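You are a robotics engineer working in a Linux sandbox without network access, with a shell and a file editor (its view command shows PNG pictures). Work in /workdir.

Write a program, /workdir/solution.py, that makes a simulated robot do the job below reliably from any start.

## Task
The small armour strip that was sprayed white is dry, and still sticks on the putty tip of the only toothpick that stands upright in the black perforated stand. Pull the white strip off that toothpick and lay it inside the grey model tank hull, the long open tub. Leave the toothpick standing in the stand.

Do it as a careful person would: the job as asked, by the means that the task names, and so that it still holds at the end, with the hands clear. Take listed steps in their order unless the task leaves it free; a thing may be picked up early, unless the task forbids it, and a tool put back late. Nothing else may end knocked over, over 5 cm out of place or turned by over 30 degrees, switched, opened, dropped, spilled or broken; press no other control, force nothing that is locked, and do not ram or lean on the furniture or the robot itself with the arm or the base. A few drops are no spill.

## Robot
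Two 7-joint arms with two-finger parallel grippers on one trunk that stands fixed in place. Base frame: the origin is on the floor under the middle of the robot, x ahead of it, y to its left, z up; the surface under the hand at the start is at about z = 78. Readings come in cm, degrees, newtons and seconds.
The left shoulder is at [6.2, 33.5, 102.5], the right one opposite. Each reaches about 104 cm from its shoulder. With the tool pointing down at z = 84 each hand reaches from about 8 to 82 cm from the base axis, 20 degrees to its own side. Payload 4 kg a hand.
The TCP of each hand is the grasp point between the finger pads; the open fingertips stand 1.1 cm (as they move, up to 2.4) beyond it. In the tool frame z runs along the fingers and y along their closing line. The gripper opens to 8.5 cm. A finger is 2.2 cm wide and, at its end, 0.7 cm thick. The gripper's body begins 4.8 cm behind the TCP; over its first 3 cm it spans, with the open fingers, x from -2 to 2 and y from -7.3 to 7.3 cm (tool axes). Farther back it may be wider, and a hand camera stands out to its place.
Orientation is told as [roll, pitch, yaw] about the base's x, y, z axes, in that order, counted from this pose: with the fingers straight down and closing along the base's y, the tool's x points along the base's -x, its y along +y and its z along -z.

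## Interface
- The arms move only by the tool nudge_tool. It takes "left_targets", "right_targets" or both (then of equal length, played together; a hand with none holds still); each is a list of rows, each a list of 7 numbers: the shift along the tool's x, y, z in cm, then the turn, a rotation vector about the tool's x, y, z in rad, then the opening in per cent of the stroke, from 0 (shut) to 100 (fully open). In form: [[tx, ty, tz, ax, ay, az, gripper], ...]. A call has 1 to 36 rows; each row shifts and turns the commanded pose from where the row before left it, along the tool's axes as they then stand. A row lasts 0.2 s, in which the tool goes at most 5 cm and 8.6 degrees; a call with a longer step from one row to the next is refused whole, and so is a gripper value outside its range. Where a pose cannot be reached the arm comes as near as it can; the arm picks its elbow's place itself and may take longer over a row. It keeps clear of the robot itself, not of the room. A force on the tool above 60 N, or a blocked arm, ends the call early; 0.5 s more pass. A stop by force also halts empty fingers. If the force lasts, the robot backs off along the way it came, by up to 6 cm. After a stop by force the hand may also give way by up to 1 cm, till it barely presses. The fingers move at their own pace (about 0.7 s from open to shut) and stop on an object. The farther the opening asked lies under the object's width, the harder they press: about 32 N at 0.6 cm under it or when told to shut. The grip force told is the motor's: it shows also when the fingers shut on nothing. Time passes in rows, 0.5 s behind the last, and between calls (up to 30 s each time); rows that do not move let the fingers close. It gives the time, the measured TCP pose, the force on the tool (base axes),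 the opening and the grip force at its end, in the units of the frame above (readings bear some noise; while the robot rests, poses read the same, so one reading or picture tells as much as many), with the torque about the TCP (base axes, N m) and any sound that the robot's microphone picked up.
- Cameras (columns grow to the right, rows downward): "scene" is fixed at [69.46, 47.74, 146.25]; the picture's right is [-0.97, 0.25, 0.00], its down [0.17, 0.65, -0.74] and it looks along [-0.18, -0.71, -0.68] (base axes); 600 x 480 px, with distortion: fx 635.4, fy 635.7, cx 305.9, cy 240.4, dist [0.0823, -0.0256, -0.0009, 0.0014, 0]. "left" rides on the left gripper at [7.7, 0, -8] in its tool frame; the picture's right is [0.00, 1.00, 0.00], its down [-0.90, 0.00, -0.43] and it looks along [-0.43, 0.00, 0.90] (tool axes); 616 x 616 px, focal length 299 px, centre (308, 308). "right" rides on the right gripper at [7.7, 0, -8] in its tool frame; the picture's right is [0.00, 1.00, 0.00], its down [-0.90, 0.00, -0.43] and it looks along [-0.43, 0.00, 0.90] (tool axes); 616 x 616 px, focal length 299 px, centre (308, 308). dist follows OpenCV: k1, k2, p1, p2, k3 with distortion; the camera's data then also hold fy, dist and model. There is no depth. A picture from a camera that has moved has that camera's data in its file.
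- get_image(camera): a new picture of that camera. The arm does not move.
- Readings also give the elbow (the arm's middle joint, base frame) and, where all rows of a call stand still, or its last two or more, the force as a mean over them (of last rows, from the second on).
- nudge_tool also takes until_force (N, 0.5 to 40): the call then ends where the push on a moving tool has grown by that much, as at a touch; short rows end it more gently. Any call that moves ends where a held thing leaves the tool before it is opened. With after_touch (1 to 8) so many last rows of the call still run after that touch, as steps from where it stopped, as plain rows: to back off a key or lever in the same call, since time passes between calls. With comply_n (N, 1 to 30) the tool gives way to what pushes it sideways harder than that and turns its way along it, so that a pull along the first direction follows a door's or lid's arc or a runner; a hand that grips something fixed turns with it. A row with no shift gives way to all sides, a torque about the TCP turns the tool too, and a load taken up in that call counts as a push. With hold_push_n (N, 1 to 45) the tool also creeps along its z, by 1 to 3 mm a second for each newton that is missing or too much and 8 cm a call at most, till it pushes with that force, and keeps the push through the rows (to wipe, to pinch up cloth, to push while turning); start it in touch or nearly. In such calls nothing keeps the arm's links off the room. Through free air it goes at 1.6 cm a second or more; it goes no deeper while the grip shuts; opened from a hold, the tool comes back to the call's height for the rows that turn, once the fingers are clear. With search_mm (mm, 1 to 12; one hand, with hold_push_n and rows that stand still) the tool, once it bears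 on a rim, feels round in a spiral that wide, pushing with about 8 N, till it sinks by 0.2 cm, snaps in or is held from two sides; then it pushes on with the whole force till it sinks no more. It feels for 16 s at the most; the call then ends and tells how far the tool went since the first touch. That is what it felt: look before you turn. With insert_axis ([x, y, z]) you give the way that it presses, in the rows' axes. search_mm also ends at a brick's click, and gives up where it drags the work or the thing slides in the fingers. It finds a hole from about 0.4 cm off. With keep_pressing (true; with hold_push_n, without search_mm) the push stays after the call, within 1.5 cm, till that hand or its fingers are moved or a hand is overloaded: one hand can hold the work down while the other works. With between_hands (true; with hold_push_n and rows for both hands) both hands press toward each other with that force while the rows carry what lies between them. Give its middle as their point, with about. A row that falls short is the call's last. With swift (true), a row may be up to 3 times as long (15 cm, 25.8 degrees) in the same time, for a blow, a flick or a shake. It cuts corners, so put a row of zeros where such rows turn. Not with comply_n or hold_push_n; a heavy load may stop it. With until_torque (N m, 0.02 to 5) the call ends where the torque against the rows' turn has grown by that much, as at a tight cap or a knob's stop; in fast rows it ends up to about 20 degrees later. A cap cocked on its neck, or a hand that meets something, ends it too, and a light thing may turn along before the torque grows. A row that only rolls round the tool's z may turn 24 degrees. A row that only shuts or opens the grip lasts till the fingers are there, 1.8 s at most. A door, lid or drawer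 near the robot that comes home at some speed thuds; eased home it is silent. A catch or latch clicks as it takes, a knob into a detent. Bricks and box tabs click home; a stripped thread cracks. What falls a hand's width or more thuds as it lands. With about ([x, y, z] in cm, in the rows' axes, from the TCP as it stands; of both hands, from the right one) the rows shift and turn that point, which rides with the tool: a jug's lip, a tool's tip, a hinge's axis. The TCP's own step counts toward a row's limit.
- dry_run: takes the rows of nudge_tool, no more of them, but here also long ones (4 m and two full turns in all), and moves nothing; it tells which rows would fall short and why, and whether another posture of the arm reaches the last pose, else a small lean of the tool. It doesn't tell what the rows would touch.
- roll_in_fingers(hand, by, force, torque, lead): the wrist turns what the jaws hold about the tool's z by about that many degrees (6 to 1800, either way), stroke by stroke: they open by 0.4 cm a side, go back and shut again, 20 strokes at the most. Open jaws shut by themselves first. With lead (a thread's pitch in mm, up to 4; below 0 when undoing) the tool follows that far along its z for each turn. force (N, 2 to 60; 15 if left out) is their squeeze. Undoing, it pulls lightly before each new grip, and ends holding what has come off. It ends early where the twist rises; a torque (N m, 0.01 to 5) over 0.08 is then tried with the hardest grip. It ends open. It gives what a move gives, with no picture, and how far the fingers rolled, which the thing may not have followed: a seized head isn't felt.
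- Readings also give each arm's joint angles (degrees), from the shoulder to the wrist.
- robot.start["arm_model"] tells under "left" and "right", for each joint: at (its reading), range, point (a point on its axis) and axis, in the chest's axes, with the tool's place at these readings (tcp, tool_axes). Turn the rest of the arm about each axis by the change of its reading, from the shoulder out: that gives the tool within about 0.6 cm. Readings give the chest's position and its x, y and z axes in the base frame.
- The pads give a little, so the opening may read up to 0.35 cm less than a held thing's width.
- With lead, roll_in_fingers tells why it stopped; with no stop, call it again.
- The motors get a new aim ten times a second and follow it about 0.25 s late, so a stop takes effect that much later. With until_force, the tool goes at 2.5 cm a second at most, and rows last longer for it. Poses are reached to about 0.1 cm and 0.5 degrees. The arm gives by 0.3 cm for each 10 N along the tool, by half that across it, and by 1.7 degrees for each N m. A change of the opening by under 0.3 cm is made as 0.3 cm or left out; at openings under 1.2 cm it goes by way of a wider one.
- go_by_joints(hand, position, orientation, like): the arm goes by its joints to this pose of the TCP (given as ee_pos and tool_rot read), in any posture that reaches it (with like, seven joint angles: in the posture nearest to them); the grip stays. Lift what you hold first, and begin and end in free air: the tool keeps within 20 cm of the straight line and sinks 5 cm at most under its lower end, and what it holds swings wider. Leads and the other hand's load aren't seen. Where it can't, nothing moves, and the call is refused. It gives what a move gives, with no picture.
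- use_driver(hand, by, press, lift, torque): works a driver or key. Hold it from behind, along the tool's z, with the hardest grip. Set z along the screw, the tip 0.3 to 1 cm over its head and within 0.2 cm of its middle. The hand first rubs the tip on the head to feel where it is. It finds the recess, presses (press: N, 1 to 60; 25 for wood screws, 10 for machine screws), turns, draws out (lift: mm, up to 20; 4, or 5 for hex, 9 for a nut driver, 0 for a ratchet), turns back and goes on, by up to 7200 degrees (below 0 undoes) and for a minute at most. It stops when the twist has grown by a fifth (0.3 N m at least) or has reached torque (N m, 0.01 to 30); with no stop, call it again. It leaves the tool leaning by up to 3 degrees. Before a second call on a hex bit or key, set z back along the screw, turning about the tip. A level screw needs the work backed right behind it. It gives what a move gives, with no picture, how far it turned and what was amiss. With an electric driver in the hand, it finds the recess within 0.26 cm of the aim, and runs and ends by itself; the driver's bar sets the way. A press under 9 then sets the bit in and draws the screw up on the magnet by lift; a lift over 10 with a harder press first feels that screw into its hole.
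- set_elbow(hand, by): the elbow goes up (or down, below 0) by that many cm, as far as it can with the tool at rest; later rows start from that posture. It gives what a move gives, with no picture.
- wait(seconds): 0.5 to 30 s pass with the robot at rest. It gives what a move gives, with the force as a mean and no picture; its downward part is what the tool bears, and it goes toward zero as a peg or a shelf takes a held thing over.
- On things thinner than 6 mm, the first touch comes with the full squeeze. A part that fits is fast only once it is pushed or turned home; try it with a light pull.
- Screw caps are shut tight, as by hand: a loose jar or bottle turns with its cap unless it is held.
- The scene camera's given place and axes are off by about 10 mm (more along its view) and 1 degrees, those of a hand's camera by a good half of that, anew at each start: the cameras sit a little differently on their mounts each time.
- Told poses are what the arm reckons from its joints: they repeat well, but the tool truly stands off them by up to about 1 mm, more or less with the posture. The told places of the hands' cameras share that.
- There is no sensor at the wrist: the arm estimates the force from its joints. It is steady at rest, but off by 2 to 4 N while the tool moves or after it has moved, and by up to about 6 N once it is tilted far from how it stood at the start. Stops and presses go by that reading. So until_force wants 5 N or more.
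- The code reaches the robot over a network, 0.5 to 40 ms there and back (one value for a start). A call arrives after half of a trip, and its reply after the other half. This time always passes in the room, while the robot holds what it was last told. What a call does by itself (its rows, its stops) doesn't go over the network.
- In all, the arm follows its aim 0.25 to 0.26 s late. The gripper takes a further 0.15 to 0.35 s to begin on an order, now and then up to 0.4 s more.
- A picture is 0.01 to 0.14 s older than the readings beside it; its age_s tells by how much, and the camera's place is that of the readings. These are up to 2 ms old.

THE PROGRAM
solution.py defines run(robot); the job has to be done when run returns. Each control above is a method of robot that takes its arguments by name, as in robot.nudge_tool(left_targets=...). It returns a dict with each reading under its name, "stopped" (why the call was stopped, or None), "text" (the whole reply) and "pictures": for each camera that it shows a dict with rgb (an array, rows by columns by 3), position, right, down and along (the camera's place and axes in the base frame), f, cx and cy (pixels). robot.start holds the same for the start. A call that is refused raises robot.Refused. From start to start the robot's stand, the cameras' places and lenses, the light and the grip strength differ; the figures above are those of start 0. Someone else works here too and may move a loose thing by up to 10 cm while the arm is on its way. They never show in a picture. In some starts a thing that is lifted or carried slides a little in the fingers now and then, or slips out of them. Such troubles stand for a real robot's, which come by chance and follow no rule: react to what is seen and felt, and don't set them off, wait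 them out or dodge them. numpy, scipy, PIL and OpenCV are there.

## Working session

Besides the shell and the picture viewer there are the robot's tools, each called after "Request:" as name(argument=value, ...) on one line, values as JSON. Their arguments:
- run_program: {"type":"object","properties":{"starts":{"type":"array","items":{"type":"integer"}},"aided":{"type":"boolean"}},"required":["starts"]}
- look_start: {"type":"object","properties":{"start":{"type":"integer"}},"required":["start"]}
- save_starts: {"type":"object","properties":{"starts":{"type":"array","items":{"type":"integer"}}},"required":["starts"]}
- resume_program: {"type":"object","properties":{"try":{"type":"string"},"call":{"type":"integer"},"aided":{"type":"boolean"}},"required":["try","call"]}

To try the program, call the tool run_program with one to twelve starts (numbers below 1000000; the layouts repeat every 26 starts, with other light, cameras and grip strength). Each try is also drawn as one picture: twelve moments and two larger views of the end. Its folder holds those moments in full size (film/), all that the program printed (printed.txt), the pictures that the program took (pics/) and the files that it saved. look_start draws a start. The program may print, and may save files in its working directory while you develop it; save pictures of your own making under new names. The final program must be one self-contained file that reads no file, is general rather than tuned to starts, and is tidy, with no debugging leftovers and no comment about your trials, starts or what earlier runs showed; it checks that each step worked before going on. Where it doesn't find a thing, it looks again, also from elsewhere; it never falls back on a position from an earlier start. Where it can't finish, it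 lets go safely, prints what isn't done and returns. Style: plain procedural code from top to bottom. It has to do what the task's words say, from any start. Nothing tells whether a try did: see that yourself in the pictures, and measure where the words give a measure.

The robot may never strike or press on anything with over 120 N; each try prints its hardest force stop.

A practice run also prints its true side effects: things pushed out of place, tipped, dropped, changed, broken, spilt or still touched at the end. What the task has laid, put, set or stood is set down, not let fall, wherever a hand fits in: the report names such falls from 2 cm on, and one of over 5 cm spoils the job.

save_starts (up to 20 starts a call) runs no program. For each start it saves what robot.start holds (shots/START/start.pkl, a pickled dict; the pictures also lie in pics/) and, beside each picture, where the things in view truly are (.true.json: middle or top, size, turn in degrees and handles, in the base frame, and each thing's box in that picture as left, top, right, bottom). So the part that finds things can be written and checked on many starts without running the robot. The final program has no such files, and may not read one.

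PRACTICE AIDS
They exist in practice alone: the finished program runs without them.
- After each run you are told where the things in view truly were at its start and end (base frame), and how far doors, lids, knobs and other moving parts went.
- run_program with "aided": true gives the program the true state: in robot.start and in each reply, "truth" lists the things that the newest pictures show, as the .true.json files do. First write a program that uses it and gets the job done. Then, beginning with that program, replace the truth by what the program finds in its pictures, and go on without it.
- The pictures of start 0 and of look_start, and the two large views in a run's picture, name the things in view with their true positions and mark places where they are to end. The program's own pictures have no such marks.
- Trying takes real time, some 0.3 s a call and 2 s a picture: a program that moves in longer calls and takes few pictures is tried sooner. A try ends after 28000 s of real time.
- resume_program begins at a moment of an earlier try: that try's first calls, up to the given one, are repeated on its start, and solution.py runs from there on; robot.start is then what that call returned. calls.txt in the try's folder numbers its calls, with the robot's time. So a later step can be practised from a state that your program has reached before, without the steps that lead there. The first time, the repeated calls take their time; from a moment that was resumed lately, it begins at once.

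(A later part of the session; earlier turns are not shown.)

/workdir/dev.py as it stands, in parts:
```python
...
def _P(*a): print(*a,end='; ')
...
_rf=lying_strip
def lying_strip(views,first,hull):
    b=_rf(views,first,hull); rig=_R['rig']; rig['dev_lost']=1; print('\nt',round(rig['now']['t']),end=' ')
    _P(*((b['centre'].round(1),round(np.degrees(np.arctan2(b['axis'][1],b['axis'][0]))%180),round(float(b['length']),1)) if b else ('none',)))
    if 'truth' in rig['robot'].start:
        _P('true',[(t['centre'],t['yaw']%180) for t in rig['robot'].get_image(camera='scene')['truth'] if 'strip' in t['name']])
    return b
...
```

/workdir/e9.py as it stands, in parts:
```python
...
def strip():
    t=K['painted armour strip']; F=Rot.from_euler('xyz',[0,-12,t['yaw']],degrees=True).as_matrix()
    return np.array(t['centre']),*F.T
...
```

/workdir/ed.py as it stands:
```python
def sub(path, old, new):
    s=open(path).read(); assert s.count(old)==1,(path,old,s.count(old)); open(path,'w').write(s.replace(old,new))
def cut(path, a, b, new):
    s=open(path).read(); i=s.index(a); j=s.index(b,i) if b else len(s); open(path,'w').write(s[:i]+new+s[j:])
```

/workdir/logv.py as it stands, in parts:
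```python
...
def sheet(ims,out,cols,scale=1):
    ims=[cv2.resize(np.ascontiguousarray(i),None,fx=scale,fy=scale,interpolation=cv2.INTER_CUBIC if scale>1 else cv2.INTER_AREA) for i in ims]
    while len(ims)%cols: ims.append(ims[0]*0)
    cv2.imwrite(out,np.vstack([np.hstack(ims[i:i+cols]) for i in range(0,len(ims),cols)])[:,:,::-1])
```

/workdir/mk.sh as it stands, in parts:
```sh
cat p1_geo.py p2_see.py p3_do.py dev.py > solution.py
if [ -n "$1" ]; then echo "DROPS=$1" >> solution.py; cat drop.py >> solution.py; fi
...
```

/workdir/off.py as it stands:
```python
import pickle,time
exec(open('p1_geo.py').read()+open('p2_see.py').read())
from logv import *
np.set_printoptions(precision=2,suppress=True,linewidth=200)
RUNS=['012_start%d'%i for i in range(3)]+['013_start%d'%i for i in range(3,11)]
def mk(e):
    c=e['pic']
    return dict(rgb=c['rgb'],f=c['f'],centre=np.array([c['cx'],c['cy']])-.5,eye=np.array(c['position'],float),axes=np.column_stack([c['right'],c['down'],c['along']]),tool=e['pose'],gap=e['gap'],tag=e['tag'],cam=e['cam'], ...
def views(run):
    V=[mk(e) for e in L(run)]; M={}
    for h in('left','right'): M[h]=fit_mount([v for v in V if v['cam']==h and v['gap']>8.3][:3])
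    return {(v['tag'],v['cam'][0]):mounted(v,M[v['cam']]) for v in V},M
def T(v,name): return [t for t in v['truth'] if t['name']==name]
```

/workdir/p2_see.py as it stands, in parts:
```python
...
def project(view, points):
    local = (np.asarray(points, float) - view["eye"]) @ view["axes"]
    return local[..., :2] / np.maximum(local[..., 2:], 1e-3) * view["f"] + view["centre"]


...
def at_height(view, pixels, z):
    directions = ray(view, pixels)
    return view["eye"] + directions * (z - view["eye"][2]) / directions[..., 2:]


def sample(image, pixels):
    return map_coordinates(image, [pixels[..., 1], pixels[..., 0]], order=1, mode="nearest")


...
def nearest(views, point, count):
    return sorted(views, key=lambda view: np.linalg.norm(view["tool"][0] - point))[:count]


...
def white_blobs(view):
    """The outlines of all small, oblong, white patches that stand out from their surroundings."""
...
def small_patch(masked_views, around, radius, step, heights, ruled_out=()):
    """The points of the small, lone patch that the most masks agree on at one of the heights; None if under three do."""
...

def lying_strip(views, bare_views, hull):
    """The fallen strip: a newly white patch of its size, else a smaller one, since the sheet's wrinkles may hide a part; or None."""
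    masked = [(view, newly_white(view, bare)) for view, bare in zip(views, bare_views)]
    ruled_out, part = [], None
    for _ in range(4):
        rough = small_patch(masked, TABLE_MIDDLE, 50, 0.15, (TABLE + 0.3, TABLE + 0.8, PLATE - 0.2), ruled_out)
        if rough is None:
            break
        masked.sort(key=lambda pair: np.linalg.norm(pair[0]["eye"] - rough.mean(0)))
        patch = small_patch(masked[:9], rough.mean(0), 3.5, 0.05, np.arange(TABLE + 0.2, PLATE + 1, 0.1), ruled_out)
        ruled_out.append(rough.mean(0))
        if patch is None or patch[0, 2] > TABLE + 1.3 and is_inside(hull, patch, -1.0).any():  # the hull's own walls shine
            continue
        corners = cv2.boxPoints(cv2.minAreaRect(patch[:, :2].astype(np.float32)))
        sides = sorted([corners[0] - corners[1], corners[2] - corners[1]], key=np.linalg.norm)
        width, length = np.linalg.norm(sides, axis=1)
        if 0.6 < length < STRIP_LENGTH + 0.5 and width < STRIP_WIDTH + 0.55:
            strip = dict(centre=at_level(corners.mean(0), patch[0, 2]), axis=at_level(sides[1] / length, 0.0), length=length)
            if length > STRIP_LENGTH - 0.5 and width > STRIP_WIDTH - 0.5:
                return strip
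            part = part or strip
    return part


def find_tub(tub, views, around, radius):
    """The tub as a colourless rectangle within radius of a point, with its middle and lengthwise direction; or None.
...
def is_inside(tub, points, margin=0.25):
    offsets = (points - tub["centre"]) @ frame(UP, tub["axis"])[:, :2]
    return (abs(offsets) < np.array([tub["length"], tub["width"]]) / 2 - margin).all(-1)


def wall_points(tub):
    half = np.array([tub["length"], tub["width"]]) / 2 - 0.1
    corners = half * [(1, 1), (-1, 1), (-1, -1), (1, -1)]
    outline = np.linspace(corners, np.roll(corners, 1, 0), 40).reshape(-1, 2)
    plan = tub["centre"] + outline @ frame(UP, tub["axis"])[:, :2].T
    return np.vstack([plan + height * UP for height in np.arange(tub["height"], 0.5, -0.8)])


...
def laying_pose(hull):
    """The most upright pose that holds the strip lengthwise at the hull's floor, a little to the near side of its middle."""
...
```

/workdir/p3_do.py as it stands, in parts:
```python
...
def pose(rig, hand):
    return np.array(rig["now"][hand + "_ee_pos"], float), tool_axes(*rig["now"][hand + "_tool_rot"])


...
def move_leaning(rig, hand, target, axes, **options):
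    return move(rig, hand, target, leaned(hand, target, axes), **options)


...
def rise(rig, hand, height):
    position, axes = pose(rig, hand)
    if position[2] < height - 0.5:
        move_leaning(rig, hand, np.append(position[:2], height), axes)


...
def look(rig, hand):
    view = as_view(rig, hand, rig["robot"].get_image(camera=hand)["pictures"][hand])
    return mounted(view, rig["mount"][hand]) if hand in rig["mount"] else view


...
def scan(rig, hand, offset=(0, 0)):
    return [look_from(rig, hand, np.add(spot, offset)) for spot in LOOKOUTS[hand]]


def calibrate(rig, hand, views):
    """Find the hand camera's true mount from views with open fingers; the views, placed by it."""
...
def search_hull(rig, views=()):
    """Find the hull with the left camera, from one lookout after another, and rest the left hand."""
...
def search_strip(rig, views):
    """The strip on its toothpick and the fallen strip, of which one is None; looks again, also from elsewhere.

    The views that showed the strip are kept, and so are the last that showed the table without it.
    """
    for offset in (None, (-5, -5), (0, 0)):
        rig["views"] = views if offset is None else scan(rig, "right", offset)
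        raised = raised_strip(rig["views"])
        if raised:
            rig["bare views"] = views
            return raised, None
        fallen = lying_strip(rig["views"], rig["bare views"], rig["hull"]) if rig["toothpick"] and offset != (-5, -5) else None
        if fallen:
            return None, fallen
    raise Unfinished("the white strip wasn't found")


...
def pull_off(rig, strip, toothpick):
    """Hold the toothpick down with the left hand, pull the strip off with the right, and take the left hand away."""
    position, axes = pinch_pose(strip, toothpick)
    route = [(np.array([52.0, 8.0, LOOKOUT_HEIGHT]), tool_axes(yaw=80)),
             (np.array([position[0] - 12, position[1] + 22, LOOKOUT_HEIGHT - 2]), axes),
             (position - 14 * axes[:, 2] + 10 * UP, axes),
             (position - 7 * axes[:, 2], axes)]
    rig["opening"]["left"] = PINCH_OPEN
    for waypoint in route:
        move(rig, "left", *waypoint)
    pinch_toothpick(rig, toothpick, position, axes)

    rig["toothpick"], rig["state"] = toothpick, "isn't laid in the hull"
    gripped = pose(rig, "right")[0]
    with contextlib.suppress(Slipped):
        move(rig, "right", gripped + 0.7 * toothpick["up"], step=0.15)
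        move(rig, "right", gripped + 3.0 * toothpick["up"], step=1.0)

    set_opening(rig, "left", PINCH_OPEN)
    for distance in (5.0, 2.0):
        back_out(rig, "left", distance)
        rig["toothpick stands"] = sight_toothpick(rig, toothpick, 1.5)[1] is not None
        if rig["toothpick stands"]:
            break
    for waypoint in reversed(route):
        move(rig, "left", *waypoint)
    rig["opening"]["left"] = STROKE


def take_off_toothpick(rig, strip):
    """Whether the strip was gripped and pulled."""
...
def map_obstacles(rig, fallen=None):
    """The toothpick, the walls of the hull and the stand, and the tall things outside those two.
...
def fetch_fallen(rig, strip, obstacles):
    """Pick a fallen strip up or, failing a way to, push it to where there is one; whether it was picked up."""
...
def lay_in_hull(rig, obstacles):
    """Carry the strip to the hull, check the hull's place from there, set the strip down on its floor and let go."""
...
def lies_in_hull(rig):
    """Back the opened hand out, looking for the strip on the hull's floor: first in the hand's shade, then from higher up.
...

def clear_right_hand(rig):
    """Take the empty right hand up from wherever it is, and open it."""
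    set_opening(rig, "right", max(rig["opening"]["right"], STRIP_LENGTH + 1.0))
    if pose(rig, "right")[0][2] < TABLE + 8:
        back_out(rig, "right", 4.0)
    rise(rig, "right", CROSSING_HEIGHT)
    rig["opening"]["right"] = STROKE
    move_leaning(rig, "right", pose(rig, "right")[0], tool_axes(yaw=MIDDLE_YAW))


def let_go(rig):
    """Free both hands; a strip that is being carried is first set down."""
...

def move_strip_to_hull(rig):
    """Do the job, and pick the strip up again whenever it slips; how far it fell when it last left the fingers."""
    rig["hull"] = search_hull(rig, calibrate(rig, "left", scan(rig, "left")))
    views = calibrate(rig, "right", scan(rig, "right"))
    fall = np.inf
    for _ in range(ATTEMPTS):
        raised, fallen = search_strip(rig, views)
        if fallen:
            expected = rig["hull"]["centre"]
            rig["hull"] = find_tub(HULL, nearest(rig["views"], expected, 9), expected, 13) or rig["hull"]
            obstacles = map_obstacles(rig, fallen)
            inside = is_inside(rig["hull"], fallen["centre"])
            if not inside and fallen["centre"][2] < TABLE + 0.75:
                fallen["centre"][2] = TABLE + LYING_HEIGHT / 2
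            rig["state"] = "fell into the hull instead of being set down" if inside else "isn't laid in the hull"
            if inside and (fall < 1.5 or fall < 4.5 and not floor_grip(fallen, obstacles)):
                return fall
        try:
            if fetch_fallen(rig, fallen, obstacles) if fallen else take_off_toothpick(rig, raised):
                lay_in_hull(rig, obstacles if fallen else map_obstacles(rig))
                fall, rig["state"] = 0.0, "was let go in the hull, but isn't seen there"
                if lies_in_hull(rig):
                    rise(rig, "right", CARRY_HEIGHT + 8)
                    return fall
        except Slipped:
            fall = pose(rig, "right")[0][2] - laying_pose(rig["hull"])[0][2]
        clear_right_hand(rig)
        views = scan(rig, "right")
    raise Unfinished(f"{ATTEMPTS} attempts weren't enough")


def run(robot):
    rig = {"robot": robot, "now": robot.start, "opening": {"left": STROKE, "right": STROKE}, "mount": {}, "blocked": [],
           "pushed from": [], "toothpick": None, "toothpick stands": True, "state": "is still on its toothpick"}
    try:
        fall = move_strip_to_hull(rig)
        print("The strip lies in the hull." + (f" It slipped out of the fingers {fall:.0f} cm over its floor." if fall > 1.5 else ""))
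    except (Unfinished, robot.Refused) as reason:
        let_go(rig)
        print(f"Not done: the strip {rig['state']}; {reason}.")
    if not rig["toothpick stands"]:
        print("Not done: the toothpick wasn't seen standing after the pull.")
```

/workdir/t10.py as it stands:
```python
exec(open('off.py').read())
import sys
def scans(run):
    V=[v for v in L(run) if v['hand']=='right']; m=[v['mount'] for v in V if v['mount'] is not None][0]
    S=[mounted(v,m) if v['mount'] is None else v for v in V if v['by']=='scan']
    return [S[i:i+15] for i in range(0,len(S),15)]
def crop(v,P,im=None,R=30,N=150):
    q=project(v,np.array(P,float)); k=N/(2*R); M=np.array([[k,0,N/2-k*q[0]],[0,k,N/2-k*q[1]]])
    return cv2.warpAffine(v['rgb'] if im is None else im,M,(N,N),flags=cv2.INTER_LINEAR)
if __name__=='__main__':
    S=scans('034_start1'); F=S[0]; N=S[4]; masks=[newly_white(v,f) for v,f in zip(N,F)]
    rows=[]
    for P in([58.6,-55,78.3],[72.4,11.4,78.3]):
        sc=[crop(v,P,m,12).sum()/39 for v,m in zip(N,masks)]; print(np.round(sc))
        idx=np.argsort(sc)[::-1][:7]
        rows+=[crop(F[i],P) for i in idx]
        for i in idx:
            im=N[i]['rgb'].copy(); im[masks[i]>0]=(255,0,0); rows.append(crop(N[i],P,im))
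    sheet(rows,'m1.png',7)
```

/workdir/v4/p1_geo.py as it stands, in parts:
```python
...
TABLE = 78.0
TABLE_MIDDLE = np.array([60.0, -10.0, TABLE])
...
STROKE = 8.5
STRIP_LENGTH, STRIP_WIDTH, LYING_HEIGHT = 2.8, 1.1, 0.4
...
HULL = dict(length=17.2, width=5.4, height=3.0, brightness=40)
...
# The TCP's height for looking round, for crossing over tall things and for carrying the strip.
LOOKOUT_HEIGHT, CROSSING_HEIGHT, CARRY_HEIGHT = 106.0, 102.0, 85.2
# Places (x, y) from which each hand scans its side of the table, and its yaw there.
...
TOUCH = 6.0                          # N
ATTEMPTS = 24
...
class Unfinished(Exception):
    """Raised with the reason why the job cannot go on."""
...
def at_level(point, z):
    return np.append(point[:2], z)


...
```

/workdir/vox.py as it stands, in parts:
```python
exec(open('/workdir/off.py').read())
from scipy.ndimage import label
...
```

```bash
cd /workdir; cat > /tmp/e.py <<'EOF'
import sys; sys.path.insert(0,'/workdir')
from ed import *
sub('p1_geo.py','106.0, 102.0, 85.2','106.0, 102.0, 84.9')
sub('p2_see.py','def lying_strip(views, bare_views, hull):','def lying_strip(views, bare_views, around, hull):')
sub('p2_see.py','small_patch(masked, TABLE_MIDDLE, 50, 0.15,','small_patch(masked, around, 30, 0.15,')
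sub('p2_see.py','''def wall_points(tub):''','''def spots_in_hull(view, hull):
    """The places on the hull's floor where the view shows something white of the strip's size."""
    spots = []
    for blob in white_blobs(view):
        outline = at_height(view, blob["outline"], TABLE + 0.7)
        width, length = sorted(cv2.minAreaRect(outline[:, :2].astype(np.float32))[1])
        if abs(length - STRIP_LENGTH) < 0.5 and abs(width - STRIP_WIDTH) < 0.6 and is_inside(hull, outline.mean(0)):
            spots.append(outline.mean(0))
    return spots


def wall_points(tub):''')
sub('p3_do.py','''lying_strip(rig["views"], rig["bare views"], rig["hull"]) if rig["toothpick"] and offset != (-5, -5) else None
        if fallen:
            return None, fallen''','''rig["toothpick"] and offset != (-5, -5) and lying_strip(rig["views"], rig["bare views"], rig["lost at"], rig["hull"])
        if fallen:
            rig["lost at"] = fallen["centre"]
            return None, fallen''')
sub('p3_do.py','''def clear_right_hand(rig):''','''def fell_into_hull(rig):
    """Look into the hull from ever nearer, till two pictures agree that the strip lies there; whether they did."""
    position, axes = laying_pose(rig["hull"])
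    move_leaning(rig, "right", at_level(position, CROSSING_HEIGHT), axes)
    earlier = []
    for height in CARRY_HEIGHT + np.array([12.0, 8.0, 4.0, 2.0, 0.0]):
        if move_leaning(rig, "right", at_level(position, height), axes, touch=2 * TOUCH):
            break
        spots = spots_in_hull(look(rig, "right"), rig["hull"])
        if any(np.linalg.norm(spot - other) < 0.4 for spot, other in itertools.product(spots, earlier)):
            return True
        earlier += spots
    return False


def clear_right_hand(rig):''')
cut('p3_do.py','def move_strip_to_hull(rig):','    if not rig["toothpick stands"]:','''def move_strip_to_hull(rig):
    """Do the job, and pick the strip up again whenever it slips; whether it was set down, rather than slipping into the hull."""
    rig["hull"] = search_hull(rig, calibrate(rig, "left", scan(rig, "left")))
    views = calibrate(rig, "right", scan(rig, "right"))
    for _ in range(ATTEMPTS):
        raised, fallen = search_strip(rig, views)
        if fallen:
            expected = rig["hull"]["centre"]
            rig["hull"] = find_tub(HULL, nearest(rig["views"], expected, 9), expected, 13) or rig["hull"]
            if is_inside(rig["hull"], fallen["centre"]):
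                return rig["set down"]
            if fallen["centre"][2] < TABLE + 0.75:
                fallen["centre"][2] = TABLE + LYING_HEIGHT / 2
            obstacles = map_obstacles(rig, fallen)
        try:
            rig["state"] = "isn't laid in the hull" if fallen else "is still on its toothpick"
            if fetch_fallen(rig, fallen, obstacles) if fallen else take_off_toothpick(rig, raised):
                lay_in_hull(rig, obstacles if fallen else map_obstacles(rig))
                rig["lost at"], rig["set down"], rig["state"] = pose(rig, "right")[0], True, "was let go in the hull, but isn't seen there"
                if lies_in_hull(rig):
                    return True
        except Slipped:
            rig["lost at"], rig["set down"] = pose(rig, "right")[0], False
            clear_right_hand(rig)
            if fell_into_hull(rig):
                return False
        clear_right_hand(rig)
        views = scan(rig, "right")
    raise Unfinished(f"{ATTEMPTS} attempts weren't enough")


def run(robot):
    rig = {"robot": robot, "now": robot.start, "opening": {"left": STROKE, "right": STROKE}, "mount": {}, "blocked": [],
           "pushed from": [], "toothpick": None, "toothpick stands": True, "state": "is still on its toothpick"}
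    try:
        set_down = move_strip_to_hull(rig)
        rise(rig, "right", CARRY_HEIGHT + 8)
        print("The strip lies in the hull." + ("" if set_down else " It slipped out of the fingers and fell in."))
    except (Unfinished, robot.Refused) as reason:
        let_go(rig)
        print(f"Not done: the strip {rig['state']}; {reason}.")
''')
sub('p3_do.py','''    rig["toothpick"], rig["state"] = toothpick, "isn't laid in the hull"
''','''    rig["toothpick"], rig["lost at"], rig["state"] = toothpick, strip["centre"], "isn't laid in the hull"
''')
sub('p3_do.py','''"pushed from": [], "toothpick": None,''','''"pushed from": [], "set down": False, "toothpick": None,''')
sub('dev.py','def lying_strip(views,first,hull):\n    b=_rf(views,first,hull);','def lying_strip(*a):\n    b=_rf(*a);')
open('dev.py','a').write('''
_sp=spots_in_hull
def spots_in_hull(v,h):
    r=_sp(v,h); _R['rig']['dev_lost']=1; _P('H',*[s[:2].round(1) for s in r]); return r
''')
EOF
python3 /tmp/e.py; bash mk.sh "[(68,11,85,0)]"
```

```text
(no output)
```

Request:
run_program(starts=[9,3,4], aided=true)

```text
start 9: the program ran to its end; ended at 119 s after 85 calls; force stops 0; side effects: none; picture: runs/043_start9/film.png
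truly, at the start (base frame, cm): toothpick with putty middle [74.5, -21.9, 81.3], turned -10.0 degrees; airbrush needle stop middle [54.5, -10.5, 93.9], turned to 0.0 degrees (shut 0.0, open 270.0); airbrush trigger middle [60.5, -4.7, 92.0], turned to -0.0 degrees (shut 0.0, open 22.0); airbrush middle [59.1, -5.5, 90.8], turned -134.0 degrees; model stowage box middle [56.0, 20.0, 79.0], turned -80.0 degrees; braided air hose middle [57.3, -33.0, 79.9]; long side armour plate middle [55.3, 26.9, 78.2], turned -84.0 degrees; mixing cup middle [64.0, 23.5, 80.0], turned -90.0 degrees; mixing cup middle [63.0, 29.5, 80.0], turned -90.0 degrees; model tank hull middle [68.0, 12.4, 79.6], turned -90.0 degrees; short side armour plate middle [56.3, 34.7, 78.2], turned -98.0 degrees; airbrush cup lid middle [63.0, -22.5, 78.5], turned -90.0 degrees; toothpick with putty middle [64.9, 1.1, 78.3], turned 59.0 degrees; paint jar cap middle [72.0, 24.5, 82.6], turned -98.0 degrees; airbrush holder middle [57.7, -8.6, 85.2], turned -90.0 degrees; small bent armour plate middle [67.4, -0.9, 78.5], turned 59.0 degrees
truly, at the end (base frame, cm): toothpick with putty middle [74.5, -21.9, 81.3], turned -13.0 degrees; model tank hull middle [68.0, 12.4, 79.6], turned -90.0 degrees; painted armour strip middle [67.2, 10.7, 78.6], turned -175.0 degrees; paint jar cap middle [72.0, 24.5, 82.6], turned -98.0 degrees; airbrush trigger middle [60.5, -4.7, 92.0], turned to -0.0 degrees (shut 0.0, open 22.0); airbrush middle [59.1, -5.5, 90.8], turned -134.0 degrees; toothpick with putty middle [64.9, 1.1, 78.3], turned 59.0 degrees; mixing cup middle [64.0, 23.5, 80.0], turned -90.0 degrees; small bent armour plate middle [67.4, -0.9, 78.5], turned 59.0 degrees; paint jar middle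 [72.0, 24.5, 80.5], turned -98.0 degrees; model stowage box middle [56.0, 20.0, 79.0], turned -80.0 degrees; paint jar cap middle [73.2, 30.3, 82.6], turned -86.0 degrees; mixing cup middle [63.0, 29.5, 80.0], turned -90.0 degrees; paint jar middle [73.2, 30.3, 80.5], turned -86.0 degrees; long side armour plate middle [55.3, 26.9, 78.2], turned -84.0 degrees; toothpick middle [88.7, 12.6, 78.6], turned -4.0 degrees
truly, parts that move: airbrush needle stop turns from 0 (shut) to 270 (open) degrees: 0 at the start, 0 to 0 on the way, 0 at the end; airbrush trigger turns from 0 (shut) to 22 (open) degrees: -0 at the start, -0 to -0 on the way, -0 at the end; pressure knob turns from 0 (shut) to 300 (open) degrees: 150 at the start, 150 to 150 on the way, 150 at the end; shaker cup slides from 0 (shut) to 4 (open) mm: -0 at the start, -0 to -0 on the way, -0 at the end; turntable platter turns from 0 (shut) to 360 (open) degrees: 0 at the start, 0 to 0 on the way, 0 at the end; extractor switch turns from -12 (shut) to 12 (open) degrees: -12 at the start, -12 to -12 on the way, -12 at the end
r 2.75 19.1; l 0.19 19.1; H [67.4 10.9]; H [67.3 10.9]; The strip lies in the hull. It slipped out of the fingers and fell in.

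start 3: the program ran to its end; ended at 121 s after 85 calls; force stops 0; side effects: none; picture: runs/043_start3/film.png
truly, at the start (base frame, cm): toothpick with putty middle [74.5, -21.9, 81.3], turned -10.0 degrees; airbrush needle stop middle [54.5, -10.5, 93.9], turned to 0.0 degrees (shut 0.0, open 270.0); airbrush trigger middle [60.5, -4.6, 92.0], turned to -0.0 degrees (shut 0.0, open 22.0); airbrush middle [59.1, -5.5, 90.8], turned -134.0 degrees; model stowage box middle [56.0, 20.0, 79.0], turned -80.0 degrees; airbrush holder middle [57.7, -8.5, 85.2], turned -90.0 degrees; braided air hose middle [57.3, -33.0, 79.9]; toothpick with putty middle [64.9, 1.1, 78.3], turned 59.0 degrees; long side armour plate middle [55.3, 26.9, 78.2], turned -84.0 degrees; model tank hull middle [68.0, 12.4, 79.6], turned -90.0 degrees; mixing cup middle [64.0, 23.5, 80.0], turned -90.0 degrees; small bent armour plate middle [67.4, -0.9, 78.5], turned 59.0 degrees; airbrush cup lid middle [63.0, -22.5, 78.5], turned -90.0 degrees; mixing cup middle [63.0, 29.5, 80.0], turned -90.0 degrees; paint jar cap middle [72.0, 24.5, 82.6], turned -98.0 degrees; painted armour strip middle [73.5, -21.6, 84.3], turned -10.0 degrees
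truly, at the end (base frame, cm): toothpick with putty middle [74.5, -21.8, 81.3], turned -13.0 degrees; model tank hull middle [68.0, 12.4, 79.6], turned -90.0 degrees; painted armour strip middle [67.5, 9.6, 78.5], turned 119.0 degrees; airbrush trigger middle [60.5, -4.6, 92.0], turned to -0.0 degrees (shut 0.0, open 22.0); paint jar cap middle [72.0, 24.5, 82.6], turned -98.0 degrees; airbrush middle [59.1, -5.5, 90.8], turned -134.0 degrees; toothpick with putty middle [64.9, 1.1, 78.3], turned 59.0 degrees; mixing cup middle [64.0, 23.5, 80.0], turned -90.0 degrees; small bent armour plate middle [67.4, -0.9, 78.5], turned 59.0 degrees; paint jar middle [72.0, 24.5, 80.5], turned -98.0 degrees; model stowage box middle [56.0, 20.0, 79.0], turned -80.0 degrees; paint jar cap middle [73.2, 30.3, 82.6], turned -86.0 degrees; mixing cup middle [63.0, 29.5, 80.0], turned -90.0 degrees; paint jar middle [73.2, 30.3, 80.5], turned -86.0 degrees; long side armour plate middle [55.3, 26.9, 78.2], turned -84.0 degrees; airbrush needle stop middle [54.5, -10.5, 93.9], turned to 0.0 degrees (shut 0.0, open 270.0)
truly, parts that move: airbrush needle stop turns from 0 (shut) to 270 (open) degrees: 0 at the start, 0 to 0 on the way, 0 at the end; airbrush trigger turns from 0 (shut) to 22 (open) degrees: -0 at the start, -0 to -0 on the way, -0 at the end; pressure knob turns from 0 (shut) to 300 (open) degrees: 150 at the start, 150 to 150 on the way, 150 at the end; shaker cup slides from 0 (shut) to 4 (open) mm: -0 at the start, -0 to -0 on the way, -0 at the end; turntable platter turns from 0 (shut) to 360 (open) degrees: 0 at the start, 0 to 0 on the way, 0 at the end; extractor switch turns from -12 (shut) to 12 (open) degrees: -12 at the start, -12 to -12 on the way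, -12 at the end
r 2.77 17.1; l 0.2 19.2; H [67.8  9.4] [68.  18.7]; H [67.6  9.7]; The strip lies in the hull. It slipped out of the fingers and fell in.

start 4: the program ran to its end; ended at 120 s after 85 calls; force stops 0; side effects: none; picture: runs/043_start4/film.png
truly, at the start (base frame, cm): toothpick with putty middle [74.5, -16.9, 81.3], turned -10.0 degrees; airbrush needle stop middle [54.5, -5.5, 93.9], turned to 0.0 degrees (shut 0.0, open 270.0); airbrush trigger middle [60.5, 0.4, 92.0], turned to -0.0 degrees (shut 0.0, open 22.0); airbrush middle [59.1, -0.5, 90.8], turned -134.0 degrees; model stowage box middle [56.0, 25.0, 79.0], turned -80.0 degrees; airbrush holder middle [57.7, -3.5, 85.2], turned -90.0 degrees; long side armour plate middle [55.3, 31.9, 78.2], turned -84.0 degrees; toothpick with putty middle [64.9, 6.1, 78.3], turned 59.0 degrees; mixing cup middle [64.0, 28.5, 80.0], turned -90.0 degrees; model tank hull middle [68.0, 17.4, 79.6], turned -90.0 degrees; braided air hose middle [57.3, -28.0, 79.9]; small bent armour plate middle [67.4, 4.1, 78.5], turned 59.0 degrees; mixing cup middle [63.0, 34.5, 80.0], turned -90.0 degrees; paint jar cap middle [72.0, 29.5, 82.6], turned -98.0 degrees; short side armour plate middle [56.3, 39.7, 78.2], turned -98.0 degrees; airbrush cup lid middle [63.0, -17.5, 78.5], turned -90.0 degrees
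truly, at the end (base frame, cm): toothpick with putty middle [74.5, -16.9, 81.3], turned -11.0 degrees; model tank hull middle [68.0, 17.4, 79.6], turned -90.0 degrees; painted armour strip middle [67.4, 14.4, 78.5], turned -151.0 degrees; airbrush trigger middle [60.5, 0.4, 92.0], turned to -0.0 degrees (shut 0.0, open 22.0); airbrush middle [59.1, -0.5, 90.8], turned -134.0 degrees; paint jar cap middle [72.0, 29.5, 82.6], turned -98.0 degrees; toothpick with putty middle [64.9, 6.1, 78.3], turned 59.0 degrees; small bent armour plate middle [67.4, 4.1, 78.5], turned 59.0 degrees; mixing cup middle [64.0, 28.5, 80.0], turned -90.0 degrees; paint jar middle [72.0, 29.5, 80.5], turned -98.0 degrees; model stowage box middle [56.0, 25.0, 79.0], turned -80.0 degrees; paint jar cap middle [73.2, 35.3, 82.6], turned -86.0 degrees; mixing cup middle [63.0, 34.5, 80.0], turned -90.0 degrees; paint jar middle [73.2, 35.3, 80.5], turned -86.0 degrees; airbrush needle stop middle [54.5, -5.5, 93.9], turned to 0.0 degrees (shut 0.0, open 270.0); long side armour plate middle [55.3, 31.9, 78.2], turned -84.0 degrees
truly, parts that move: airbrush needle stop turns from 0 (shut) to 270 (open) degrees: 0 at the start, 0 to 0 on the way, 0 at the end; airbrush trigger turns from 0 (shut) to 22 (open) degrees: -0 at the start, -0 to -0 on the way, -0 at the end; pressure knob turns from 0 (shut) to 300 (open) degrees: 150 at the start, 150 to 150 on the way, 150 at the end; compressor switch turns from -12 (shut) to 12 (open) degrees: 12 at the start, 12 to 12 on the way, 12 at the end; shaker cup slides from 0 (shut) to 4 (open) mm: -0 at the start, -0 to -0 on the way, -0 at the end; turntable platter turns from 0 (shut) to 360 (open) degrees: 0 at the start, 0 to 0 on the way,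 0 at the end; extractor switch turns from -12 (shut) to 12 (open) degrees: -12 at the start, -12 to -12 on the way, -12 at the end
r 2.75 16.7; l 0.19 35.9; H [67.4 14.6]; H [67.4 14.6]; The strip lies in the hull. It slipped out of the fingers and fell in.
```

```bash
cd /workdir; cat > t22.py <<'EOF'
exec(open('t10.py').read().split("if __name__")[0])
rows=[]
for run in sys.argv[1:]:
    off=[(0,0),(0,5),(-5,5)][int(run.split('start')[1])%3]
    hull=dict(HULL,centre=np.array([68+off[0],12.4+off[1],78]),axis=np.array([0,1.,0]))
    for v in [v for v in L(run) if v['by']=='fell_into_hull'][:5]:
        im=v['rgb'].copy(); S=spots_in_hull(v,hull)
        for b in white_blobs(v):
            ok=any(np.linalg.norm(at_height(v,b['outline'],78.7).mean(0)-s)<1e-6 for s in S)
            cv2.polylines(im,[b['outline'].astype(np.int32)],True,(255,0,0) if ok else (255,0,255),1)
        q=project(v,hull['centre']).astype(int); im=np.pad(im,((200,200),(200,200),(0,0)))
        rows.append(im[q[1]+130:q[1]+270,q[0]:q[0]+400])
sheet(rows,'m1.png',2,1.3)
EOF
python3 t22.py 043_start9 043_start3 043_start4
```

```text
(no output)
```

View /workdir/m1.png

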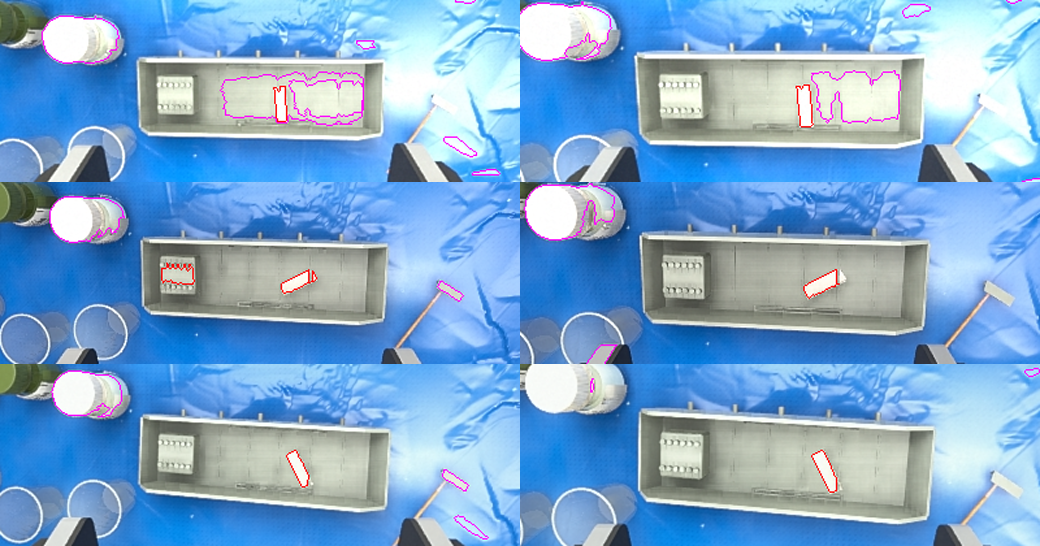

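```bash
cd /workdir; cat > t23.py <<'EOF'
exec(open('t10.py').read().split("if __name__")[0])
import glob
def stats(v,hull):
    out=[]
    white=cv2.GaussianBlur(v['rgb'].astype(np.float32),(0,0),0.6).min(2)
    fl=hull['centre']+np.array([[x,y,0.5] for x in np.linspace(-1.5,1.5,7) for y in np.linspace(-7,7,40)])
    F=sample(white,project(v,fl))
    for s in spots_in_hull(v,hull):
        b=min(white_blobs(v),key=lambda b:np.linalg.norm(at_height(v,b['outline'],78.7).mean(0)-s))
        ins=np.median(sample(white,(b['outline']+2*b['middle'])/3)); r=cv2.minAreaRect(b['outline'].astype(np.float32))[1]
        out.append(((s-hull['centre'])[:2].round(1).tolist(),int(ins),np.percentile(F,[50,85]).astype(int).tolist(),round(cv2.contourArea(b['outline'].astype(np.float32))/r[0]/r[1],2)))
    return out
for f in sorted(glob.glob('runs/0[34]*/log.pkl')):
    run=f.split('/')[1]
    off=[(0,0),(0,5),(-5,5)][int(run.split('start')[1])%3]
    hull=dict(HULL,centre=np.array([68+off[0],12.4+off[1],78]),axis=np.array([0,1.,0]))
    try: V=L(run); S=scans(run)[0]
    except Exception as e: continue
    V=[v for v in V if v['by'] in('fell_into_hull','lies_in_hull','lay_in_hull')]+[v for v in S if np.linalg.norm((v['eye']-hull['centre'])[:2])<16]
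    for v in V:
        r=stats(v,hull)
        if r: print(run,v['by'][:6],r)
EOF
python3 t23.py
```

```text
032_start0 scan [([0.1, 6.4], 224, [196, 209], 0.8)]
034_start1 scan [([0.3, 6.1], 239, [192, 208], 0.81)]
034_start1 scan [([0.3, 6.0], 205, [174, 185], 0.9)]
034_start2 scan [([0.3, 5.9], 249, [226, 236], 0.96)]
036_start2 lies_i [([-0.2, 7.0], 252, [178, 209], 0.7)]
036_start2 lies_i [([-0.0, 6.8], 220, [179, 201], 0.71)]
036_start2 lies_i [([0.0, 6.6], 245, [204, 226], 0.74)]
036_start2 lay_in [([-0.2, 6.7], 227, [177, 217], 0.73)]
036_start2 lies_i [([-0.3, 6.9], 220, [156, 188], 0.76), ([1.0, -2.2], 221, [156, 188], 0.75)]
036_start2 lies_i [([0.9, -2.2], 251, [188, 216], 0.76), ([-0.1, 6.7], 236, [188, 216], 0.7)]
036_start2 scan [([0.3, 6.1], 244, [215, 224], 0.84)]
036_start2 scan [([0.1, 3.6], 207, [226, 235], 0.79)]
037_start0 lay_in [([-0.4, 6.8], 188, [143, 166], 0.74)]
037_start0 lies_i [([-0.4, 6.7], 188, [146, 166], 0.72)]
037_start0 scan [([0.2, 6.0], 205, [165, 176], 0.84)]
037_start4 scan [([0.5, 6.1], 243, [208, 222], 0.86)]
037_start4 scan [([0.4, 5.6], 246, [220, 231], 0.88)]
038_start4 scan [([0.5, 6.1], 243, [210, 221], 0.84)]
038_start4 scan [([0.4, 5.6], 245, [219, 231], 0.92)]
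039_start4 lay_in [([-0.2, 6.8], 207, [165, 193], 0.73)]
039_start4 lies_i [([-0.2, 6.9], 219, [161, 183], 0.75)]
039_start4 lies_i [([-0.3, 6.7], 208, [164, 184], 0.72)]
039_start4 scan [([0.4, 6.1], 243, [211, 222], 0.85)]
039_start4 scan [([0.4, 5.8], 246, [221, 232], 0.89)]
040_start3 scan [([0.3, 5.9], 238, [189, 206], 0.82)]
040_start3 scan [([0.4, 6.3], 254, [221, 234], 0.81)]
040_start7 scan [([0.5, 6.2], 209, [169, 181], 0.82)]
040_start7 scan [([0.5, 5.7], 191, [163, 175], 0.91)]
041_start0 scan [([0.3, 6.0], 204, [162, 176], 0.9)]
042_start6 scan [([0.5, 6.0], 244, [208, 221], 0.95)]
042_start9 lay_in [([-0.2, 6.8], 253, [209, 252], 0.76)]
043_start3 fell_i [([-0.2, -3.0], 238, [167, 180], 0.75), ([0.0, 6.3], 199, [167, 180], 0.71)]
043_start3 fell_i [([-0.4, -2.7], 237, [163, 180], 0.8)]
043_start3 scan [([0.5, 5.9], 241, [191, 206], 0.77)]
043_start3 scan [([0.1, 6.0], 214, [178, 185], 0.83)]
043_start4 fell_i [([-0.6, -2.8], 244, [182, 198], 0.84)]
043_start4 fell_i [([-0.6, -2.8], 242, [181, 198], 0.86)]
043_start4 scan [([0.4, 6.2], 243, [208, 221], 0.86)]
043_start9 fell_i [([-0.6, -1.5], 253, [206, 221], 0.82)]
043_start9 fell_i [([-0.7, -1.5], 254, [207, 230], 0.86)]
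```

```bash
cd /workdir; cat > /tmp/e.py <<'EOF'
import sys; sys.path.insert(0,'/workdir')
from ed import *
sub('p2_see.py','''    """The places on the hull's floor where the view shows something white of the strip's size."""
    spots = []
''','''    """Where the view shows something white of the strip's size on the hull's floor, short of the shiny fittings at its end."""
    spots, floor = [], dict(hull, length=0.55 * hull["length"])
''')
sub('p2_see.py','is_inside(hull, outline.mean(0))','is_inside(floor, outline.mean(0))')
sub('p3_do.py','np.array([12.0, 8.0, 4.0, 2.0, 0.0])','np.array([12.0, 9.0, 6.0, 3.0])')
EOF
python3 /tmp/e.py; bash mk.sh "[(75,-6,85,20),(76,0,85,70),(69,-9,85,-40),(68,6,85,0)]"
```

```text
(no output)
```

Request:
run_program(starts=[9,5,7], aided=true)

```text
start 9: the program ran to its end; ended at 670 s after 493 calls; force stops 0; side effects: none; picture: runs/044_start9/film.png
truly, at the start (base frame, cm): toothpick with putty middle [74.5, -21.9, 81.3], turned -10.0 degrees; airbrush needle stop middle [54.5, -10.5, 93.9], turned to 0.0 degrees (shut 0.0, open 270.0); airbrush trigger middle [60.5, -4.7, 92.0], turned to -0.0 degrees (shut 0.0, open 22.0); airbrush middle [59.1, -5.5, 90.8], turned -134.0 degrees; model stowage box middle [56.0, 20.0, 79.0], turned -80.0 degrees; braided air hose middle [57.3, -33.0, 79.9]; long side armour plate middle [55.3, 26.9, 78.2], turned -84.0 degrees; mixing cup middle [64.0, 23.5, 80.0], turned -90.0 degrees; mixing cup middle [63.0, 29.5, 80.0], turned -90.0 degrees; model tank hull middle [68.0, 12.4, 79.6], turned -90.0 degrees; short side armour plate middle [56.3, 34.7, 78.2], turned -98.0 degrees; airbrush cup lid middle [63.0, -22.5, 78.5], turned -90.0 degrees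; toothpick with putty middle [64.9, 1.1, 78.3], turned 59.0 degrees; paint jar cap middle [72.0, 24.5, 82.6], turned -98.0 degrees; airbrush holder middle [57.7, -8.6, 85.2], turned -90.0 degrees; small bent armour plate middle [67.4, -0.9, 78.5], turned 59.0 degrees
truly, at the end (base frame, cm): toothpick with putty middle [74.5, -21.9, 81.3], turned -13.0 degrees; airbrush trigger middle [60.5, -4.7, 92.0], turned to -0.0 degrees (shut 0.0, open 22.0); airbrush middle [59.1, -5.5, 90.8], turned -134.0 degrees; paint jar cap middle [72.0, 24.5, 82.6], turned -98.0 degrees; model tank hull middle [68.0, 12.4, 79.6], turned -90.0 degrees; mixing cup middle [64.0, 23.5, 80.0], turned -90.0 degrees; paint jar middle [72.0, 24.5, 80.5], turned -98.0 degrees; painted armour strip middle [67.4, 6.3, 78.5], turned 83.0 degrees; paint jar cap middle [73.2, 30.3, 82.6], turned -86.0 degrees; model stowage box middle [56.0, 20.0, 79.0], turned -80.0 degrees; airbrush needle stop middle [54.5, -10.5, 93.9], turned to 0.0 degrees (shut 0.0, open 270.0); toothpick with putty middle [64.9, 1.1, 78.3], turned 59.0 degrees; mixing cup middle [63.0, 29.5, 80.0], turned -90.0 degrees; paint jar middle [73.2, 30.3, 80.5], turned -86.0 degrees; small bent armour plate middle [67.4, -0.9, 78.5], turned 59.0 degrees; paint jar cap middle [72.0, 36.1, 82.6], turned -74.0 degrees
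truly, parts that move: airbrush needle stop turns from 0 (shut) to 270 (open) degrees: 0 at the start, 0 to 0 on the way, 0 at the end; airbrush trigger turns from 0 (shut) to 22 (open) degrees: -0 at the start, -0 to -0 on the way, -0 at the end; pressure knob turns from 0 (shut) to 300 (open) degrees: 150 at the start, 150 to 150 on the way, 150 at the end; shaker cup slides from 0 (shut) to 4 (open) mm: -0 at the start, -0 to -0 on the way, -0 at the end; turntable platter turns from 0 (shut) to 360 (open) degrees: 0 at the start, 0 to 0 on the way, 0 at the end; extractor switch turns from -12 (shut) to 12 (open) degrees: -12 at the start, -12 to -12 on the way, -12 at the end
r 2.75 17.6; l 0.19 19.1; SLIP [75. -6. 85.]; H; H; H; H; 
t 152 [ 65.5 -11.1  78.3] 40 2.9; true []; grip lean [0. 0.] dz 0.16 True; r 2.81 18.7; H; H; H; H; 
t 238 [77.4  1.4 78.2] 22 2.9; true [([77.3, 1.2, 78.2], 23.0)]; by [ -4.5 -10.6]; push lean [  0. -30.] dz 0.01 True; 
t 308 [75.6 -7.  78.3] 159 2.6; true []; grip lean [12.  0.] dz 0.15 True; r 2.67 19.5; SLIP [ 75.  -8. 102.]; H; H; H; H; 
t 384 [78.8 -3.1 78.5] 167 2.7; true []; grip lean [32.  0.] dz 0.16 True; r 2.43 0.1; r 2.16 0.0; 
t 450 [79.2 -3.1 78.4] 168 2.6; true []; by [-5.6 -6.4]; push lean [  3. -30.] dz 0.01 True; 
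t 519 [76.9 -5.6 78.4] 137 2.6; true []; grip lean [12.  0.] dz 0.15 True; r 2.67 18.2; H; H; H; H; 
t 603 none; true [([67.4, 6.3, 78.5], 83.0)]; 
t 661 none; true [([67.4, 6.3, 78.5], 83.0)]; Not done: the strip isn't laid in the hull; the white strip wasn't found.

start 5: the program ran to its end; ended at 713 s after 495 calls; force stops 0; side effects: none; picture: runs/044_start5/film.png
truly, at the start (base frame, cm): toothpick with putty middle [69.5, -16.9, 81.3], turned -10.0 degrees; airbrush needle stop middle [49.5, -5.5, 93.9], turned to 0.0 degrees (shut 0.0, open 270.0); airbrush trigger middle [55.5, 0.4, 92.0], turned to -0.0 degrees (shut 0.0, open 22.0); airbrush middle [54.1, -0.5, 90.8], turned -134.0 degrees; braided air hose middle [52.3, -28.0, 79.9]; model stowage box middle [51.0, 25.0, 79.0], turned -80.0 degrees; long side armour plate middle [50.3, 31.9, 78.2], turned -84.0 degrees; mixing cup middle [59.0, 28.5, 80.0], turned -90.0 degrees; airbrush cup lid middle [58.0, -17.5, 78.5], turned -90.0 degrees; model tank hull middle [63.0, 17.4, 79.6], turned -90.0 degrees; mixing cup middle [58.0, 34.5, 80.0], turned -90.0 degrees; airbrush holder middle [52.7, -3.6, 85.2], turned -90.0 degrees; paint jar cap middle [67.0, 29.5, 82.6], turned -98.0 degrees; toothpick with putty middle [59.9, 6.1, 78.3], turned 59.0 degrees; painted armour strip middle [68.4, -16.6, 84.3], turned -10.0 degrees; short side armour plate middle [51.3, 39.7, 78.2], turned -98.0 degrees
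truly, at the end (base frame, cm): toothpick with putty middle [69.5, -16.9, 81.3], turned -11.0 degrees; airbrush trigger middle [55.5, 0.4, 92.0], turned to -0.0 degrees (shut 0.0, open 22.0); airbrush middle [54.1, -0.5, 90.8], turned -134.0 degrees; model tank hull middle [63.0, 17.4, 79.6], turned -90.0 degrees; paint jar cap middle [67.0, 29.5, 82.6], turned -98.0 degrees; painted armour strip middle [62.6, 12.8, 78.5], turned -112.0 degrees; airbrush needle stop middle [49.5, -5.5, 93.9], turned to 0.0 degrees (shut 0.0, open 270.0); small bent armour plate middle [62.4, 4.1, 78.5], turned 59.0 degrees; toothpick with putty middle [59.9, 6.1, 78.3], turned 59.0 degrees; paint jar middle [67.0, 29.5, 80.5], turned -98.0 degrees; mixing cup middle [59.0, 28.5, 80.0], turned -90.0 degrees; paint jar cap middle [68.2, 35.3, 82.6], turned -86.0 degrees; toothpick middle [83.7, 17.6, 78.6], turned -4.0 degrees; toothpick middle [84.2, 17.5, 78.6], turned -4.0 degrees; toothpick middle [84.7, 17.5, 78.6], turned -4.0 degrees; toothpick middle [85.2, 17.5, 78.6], turned -4.0 degrees
truly, parts that move: airbrush needle stop turns from 0 (shut) to 270 (open) degrees: 0 at the start, 0 to 0 on the way, 0 at the end; airbrush trigger turns from 0 (shut) to 22 (open) degrees: -0 at the start, -0 to -0 on the way, -0 at the end; pressure knob turns from 0 (shut) to 300 (open) degrees: 150 at the start, 150 to 150 on the way, 150 at the end; compressor switch turns from -12 (shut) to 12 (open) degrees: 12 at the start, 12 to 12 on the way, 12 at the end; shaker cup slides from 0 (shut) to 4 (open) mm: -0 at the start, -0 to -0 on the way, -0 at the end; turntable platter turns from 0 (shut) to 360 (open) degrees: 0 at the start, -3.4 to 0 on the way, -3.4 at the end; extractor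 switch turns from -12 (shut) to 12 (open) degrees: -12 at the start, -12 to -12 on the way, -12 at the end
r 2.76 4.4; l 0.2 13.6; H; H; H; H; 
t 153 [77.  -2.6 78.3] 0 2.9; true []; by [-2.  -3.5]; push lean [ 0. 20.] dz -0.05 True; 
t 222 [76.1 -4.6 78.3] 167 2.9; true []; grip lean [20.  0.] dz 0.06 True; r 2.76 5.3; r 2.72 19.0; H; H; H; H; 
t 312 [71.8  3.5 78.3] 0 2.9; true [([72.0, 3.1, 78.2], 162.0)]; grip lean [24.  0.] dz 0.08 True; r 2.52 0.0; r 2.08 0.0; 
t 377 [72.   3.1 78.3] 163 2.6; true [([72.0, 2.5, 78.2], 142.0)]; by [-6.2 -5.8]; push lean [ -0. -15.] dz -0.01 True; 
t 444 [67.8 -2.2 78.5] 159 2.5; true [([67.7, -2.7, 78.2], 159.0)]; grip lean [0. 0.] dz 0.06 True; r 2.72 4.8; r 2.72 19.4; SLIP [68. -2. 85.]; H; H; H; H; 
t 528 [68.8 -2.8 78.5] 157 2.5; true []; grip lean [0. 0.] dz 0.09 True; r 2.72 4.8; r 2.72 18.7; H; H; H; H; 
t 622 [63.  -2.9 79. ] 49 2.6; true []; grip lean [0. 0.] dz -0.71 True; r 2.76 4.5; r 2.76 18.5; H; H; H; H; 
t 709 [62.5 13.  78.4] 68 2.7; true [([62.6, 12.8, 78.5], 68.0)]; The strip lies in the hull. It slipped out of the fingers and fell in.

start 7: the program ran to its end; ended at 413 s after 300 calls; force stops 0; side effects: none; picture: runs/044_start7/film.png
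truly, at the start (base frame, cm): toothpick with putty middle [74.5, -16.9, 81.3], turned -10.0 degrees; airbrush needle stop middle [54.5, -5.5, 93.9], turned to 0.0 degrees (shut 0.0, open 270.0); airbrush trigger middle [60.5, 0.3, 92.0], turned to -0.0 degrees (shut 0.0, open 22.0); airbrush middle [59.1, -0.5, 90.8], turned -134.0 degrees; model stowage box middle [56.0, 25.0, 79.0], turned -80.0 degrees; airbrush holder middle [57.7, -3.6, 85.2], turned -90.0 degrees; braided air hose middle [57.3, -28.0, 79.9]; toothpick with putty middle [64.9, 6.1, 78.3], turned 59.0 degrees; long side armour plate middle [55.3, 31.9, 78.2], turned -84.0 degrees; small bent armour plate middle [67.4, 4.1, 78.5], turned 59.0 degrees; model tank hull middle [68.0, 17.4, 79.6], turned -90.0 degrees; mixing cup middle [64.0, 28.5, 80.0], turned -90.0 degrees; airbrush cup lid middle [63.0, -17.5, 78.5], turned -90.0 degrees; mixing cup middle [63.0, 34.5, 80.0], turned -90.0 degrees; paint jar cap middle [72.0, 29.5, 82.6], turned -98.0 degrees; painted armour strip middle [73.4, -16.6, 84.3], turned -10.0 degrees
truly, at the end (base frame, cm): toothpick with putty middle [74.5, -16.9, 81.3], turned -10.0 degrees; airbrush trigger middle [60.5, 0.3, 92.0], turned to -0.0 degrees (shut 0.0, open 22.0); airbrush middle [59.1, -0.5, 90.8], turned -134.0 degrees; airbrush needle stop middle [54.5, -5.5, 93.9], turned to 0.0 degrees (shut 0.0, open 270.0); model tank hull middle [68.0, 17.4, 79.6], turned -90.0 degrees; painted armour strip middle [67.2, 10.3, 78.5], turned 3.0 degrees; paint jar cap middle [72.0, 29.5, 82.6], turned -98.0 degrees; toothpick with putty middle [64.9, 6.1, 78.3], turned 59.0 degrees; small bent armour plate middle [67.4, 4.1, 78.5], turned 59.0 degrees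; mixing cup middle [64.0, 28.5, 80.0], turned -90.0 degrees; paint jar middle [72.0, 29.5, 80.5], turned -98.0 degrees; model stowage box middle [56.0, 25.0, 79.0], turned -80.0 degrees; paint jar cap middle [73.2, 35.3, 82.6], turned -86.0 degrees; mixing cup middle [63.0, 34.5, 80.0], turned -90.0 degrees; paint jar middle [73.2, 35.3, 80.5], turned -86.0 degrees; airbrush holder middle [57.7, -3.6, 85.2], turned -90.0 degrees
truly, parts that move: airbrush needle stop turns from 0 (shut) to 270 (open) degrees: 0 at the start, 0 to 0 on the way, 0 at the end; airbrush trigger turns from 0 (shut) to 22 (open) degrees: -0 at the start, -0 to -0 on the way, -0 at the end; pressure knob turns from 0 (shut) to 300 (open) degrees: 150 at the start, 150 to 150 on the way, 150 at the end; shaker cup slides from 0 (shut) to 4 (open) mm: -0 at the start, -0 to -0 on the way, -0 at the end; turntable platter turns from 0 (shut) to 360 (open) degrees: 0 at the start, 0 to 0 on the way, 0 at the end; extractor switch turns from -12 (shut) to 12 (open) degrees: -12 at the start, -12 to -12 on the way, -12 at the end
r 2.75 18.1; l 0.2 18.3; H; H; H; H; 
t 156 [72.3 -1.  78.2] 99 1.2; true [([72.5, -1.9, 78.2], 98.0)]; grip lean [8. 0.] dz 0.08 True; r 2.68 18.5; H; H; H; H; 
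t 240 [77.   5.4 78.2] 126 2.9; true [([77.1, 5.2, 78.2], 126.0)]; grip lean [20.  0.] dz 0.11 True; r 2.64 17.5; H; H; H; H; 
t 326 [68.4 -3.8 78.3] 100 2.9; true [([68.4, -4.0, 78.2], 99.0)]; grip lean [0. 0.] dz 0.1 True; r 2.75 18.6; H; H; H; H; 
t 409 [67.3 10.3 78.5] 4 2.5; true [([67.2, 10.3, 78.5], 3.0)]; The strip lies in the hull. It slipped out of the fingers and fell in.
```

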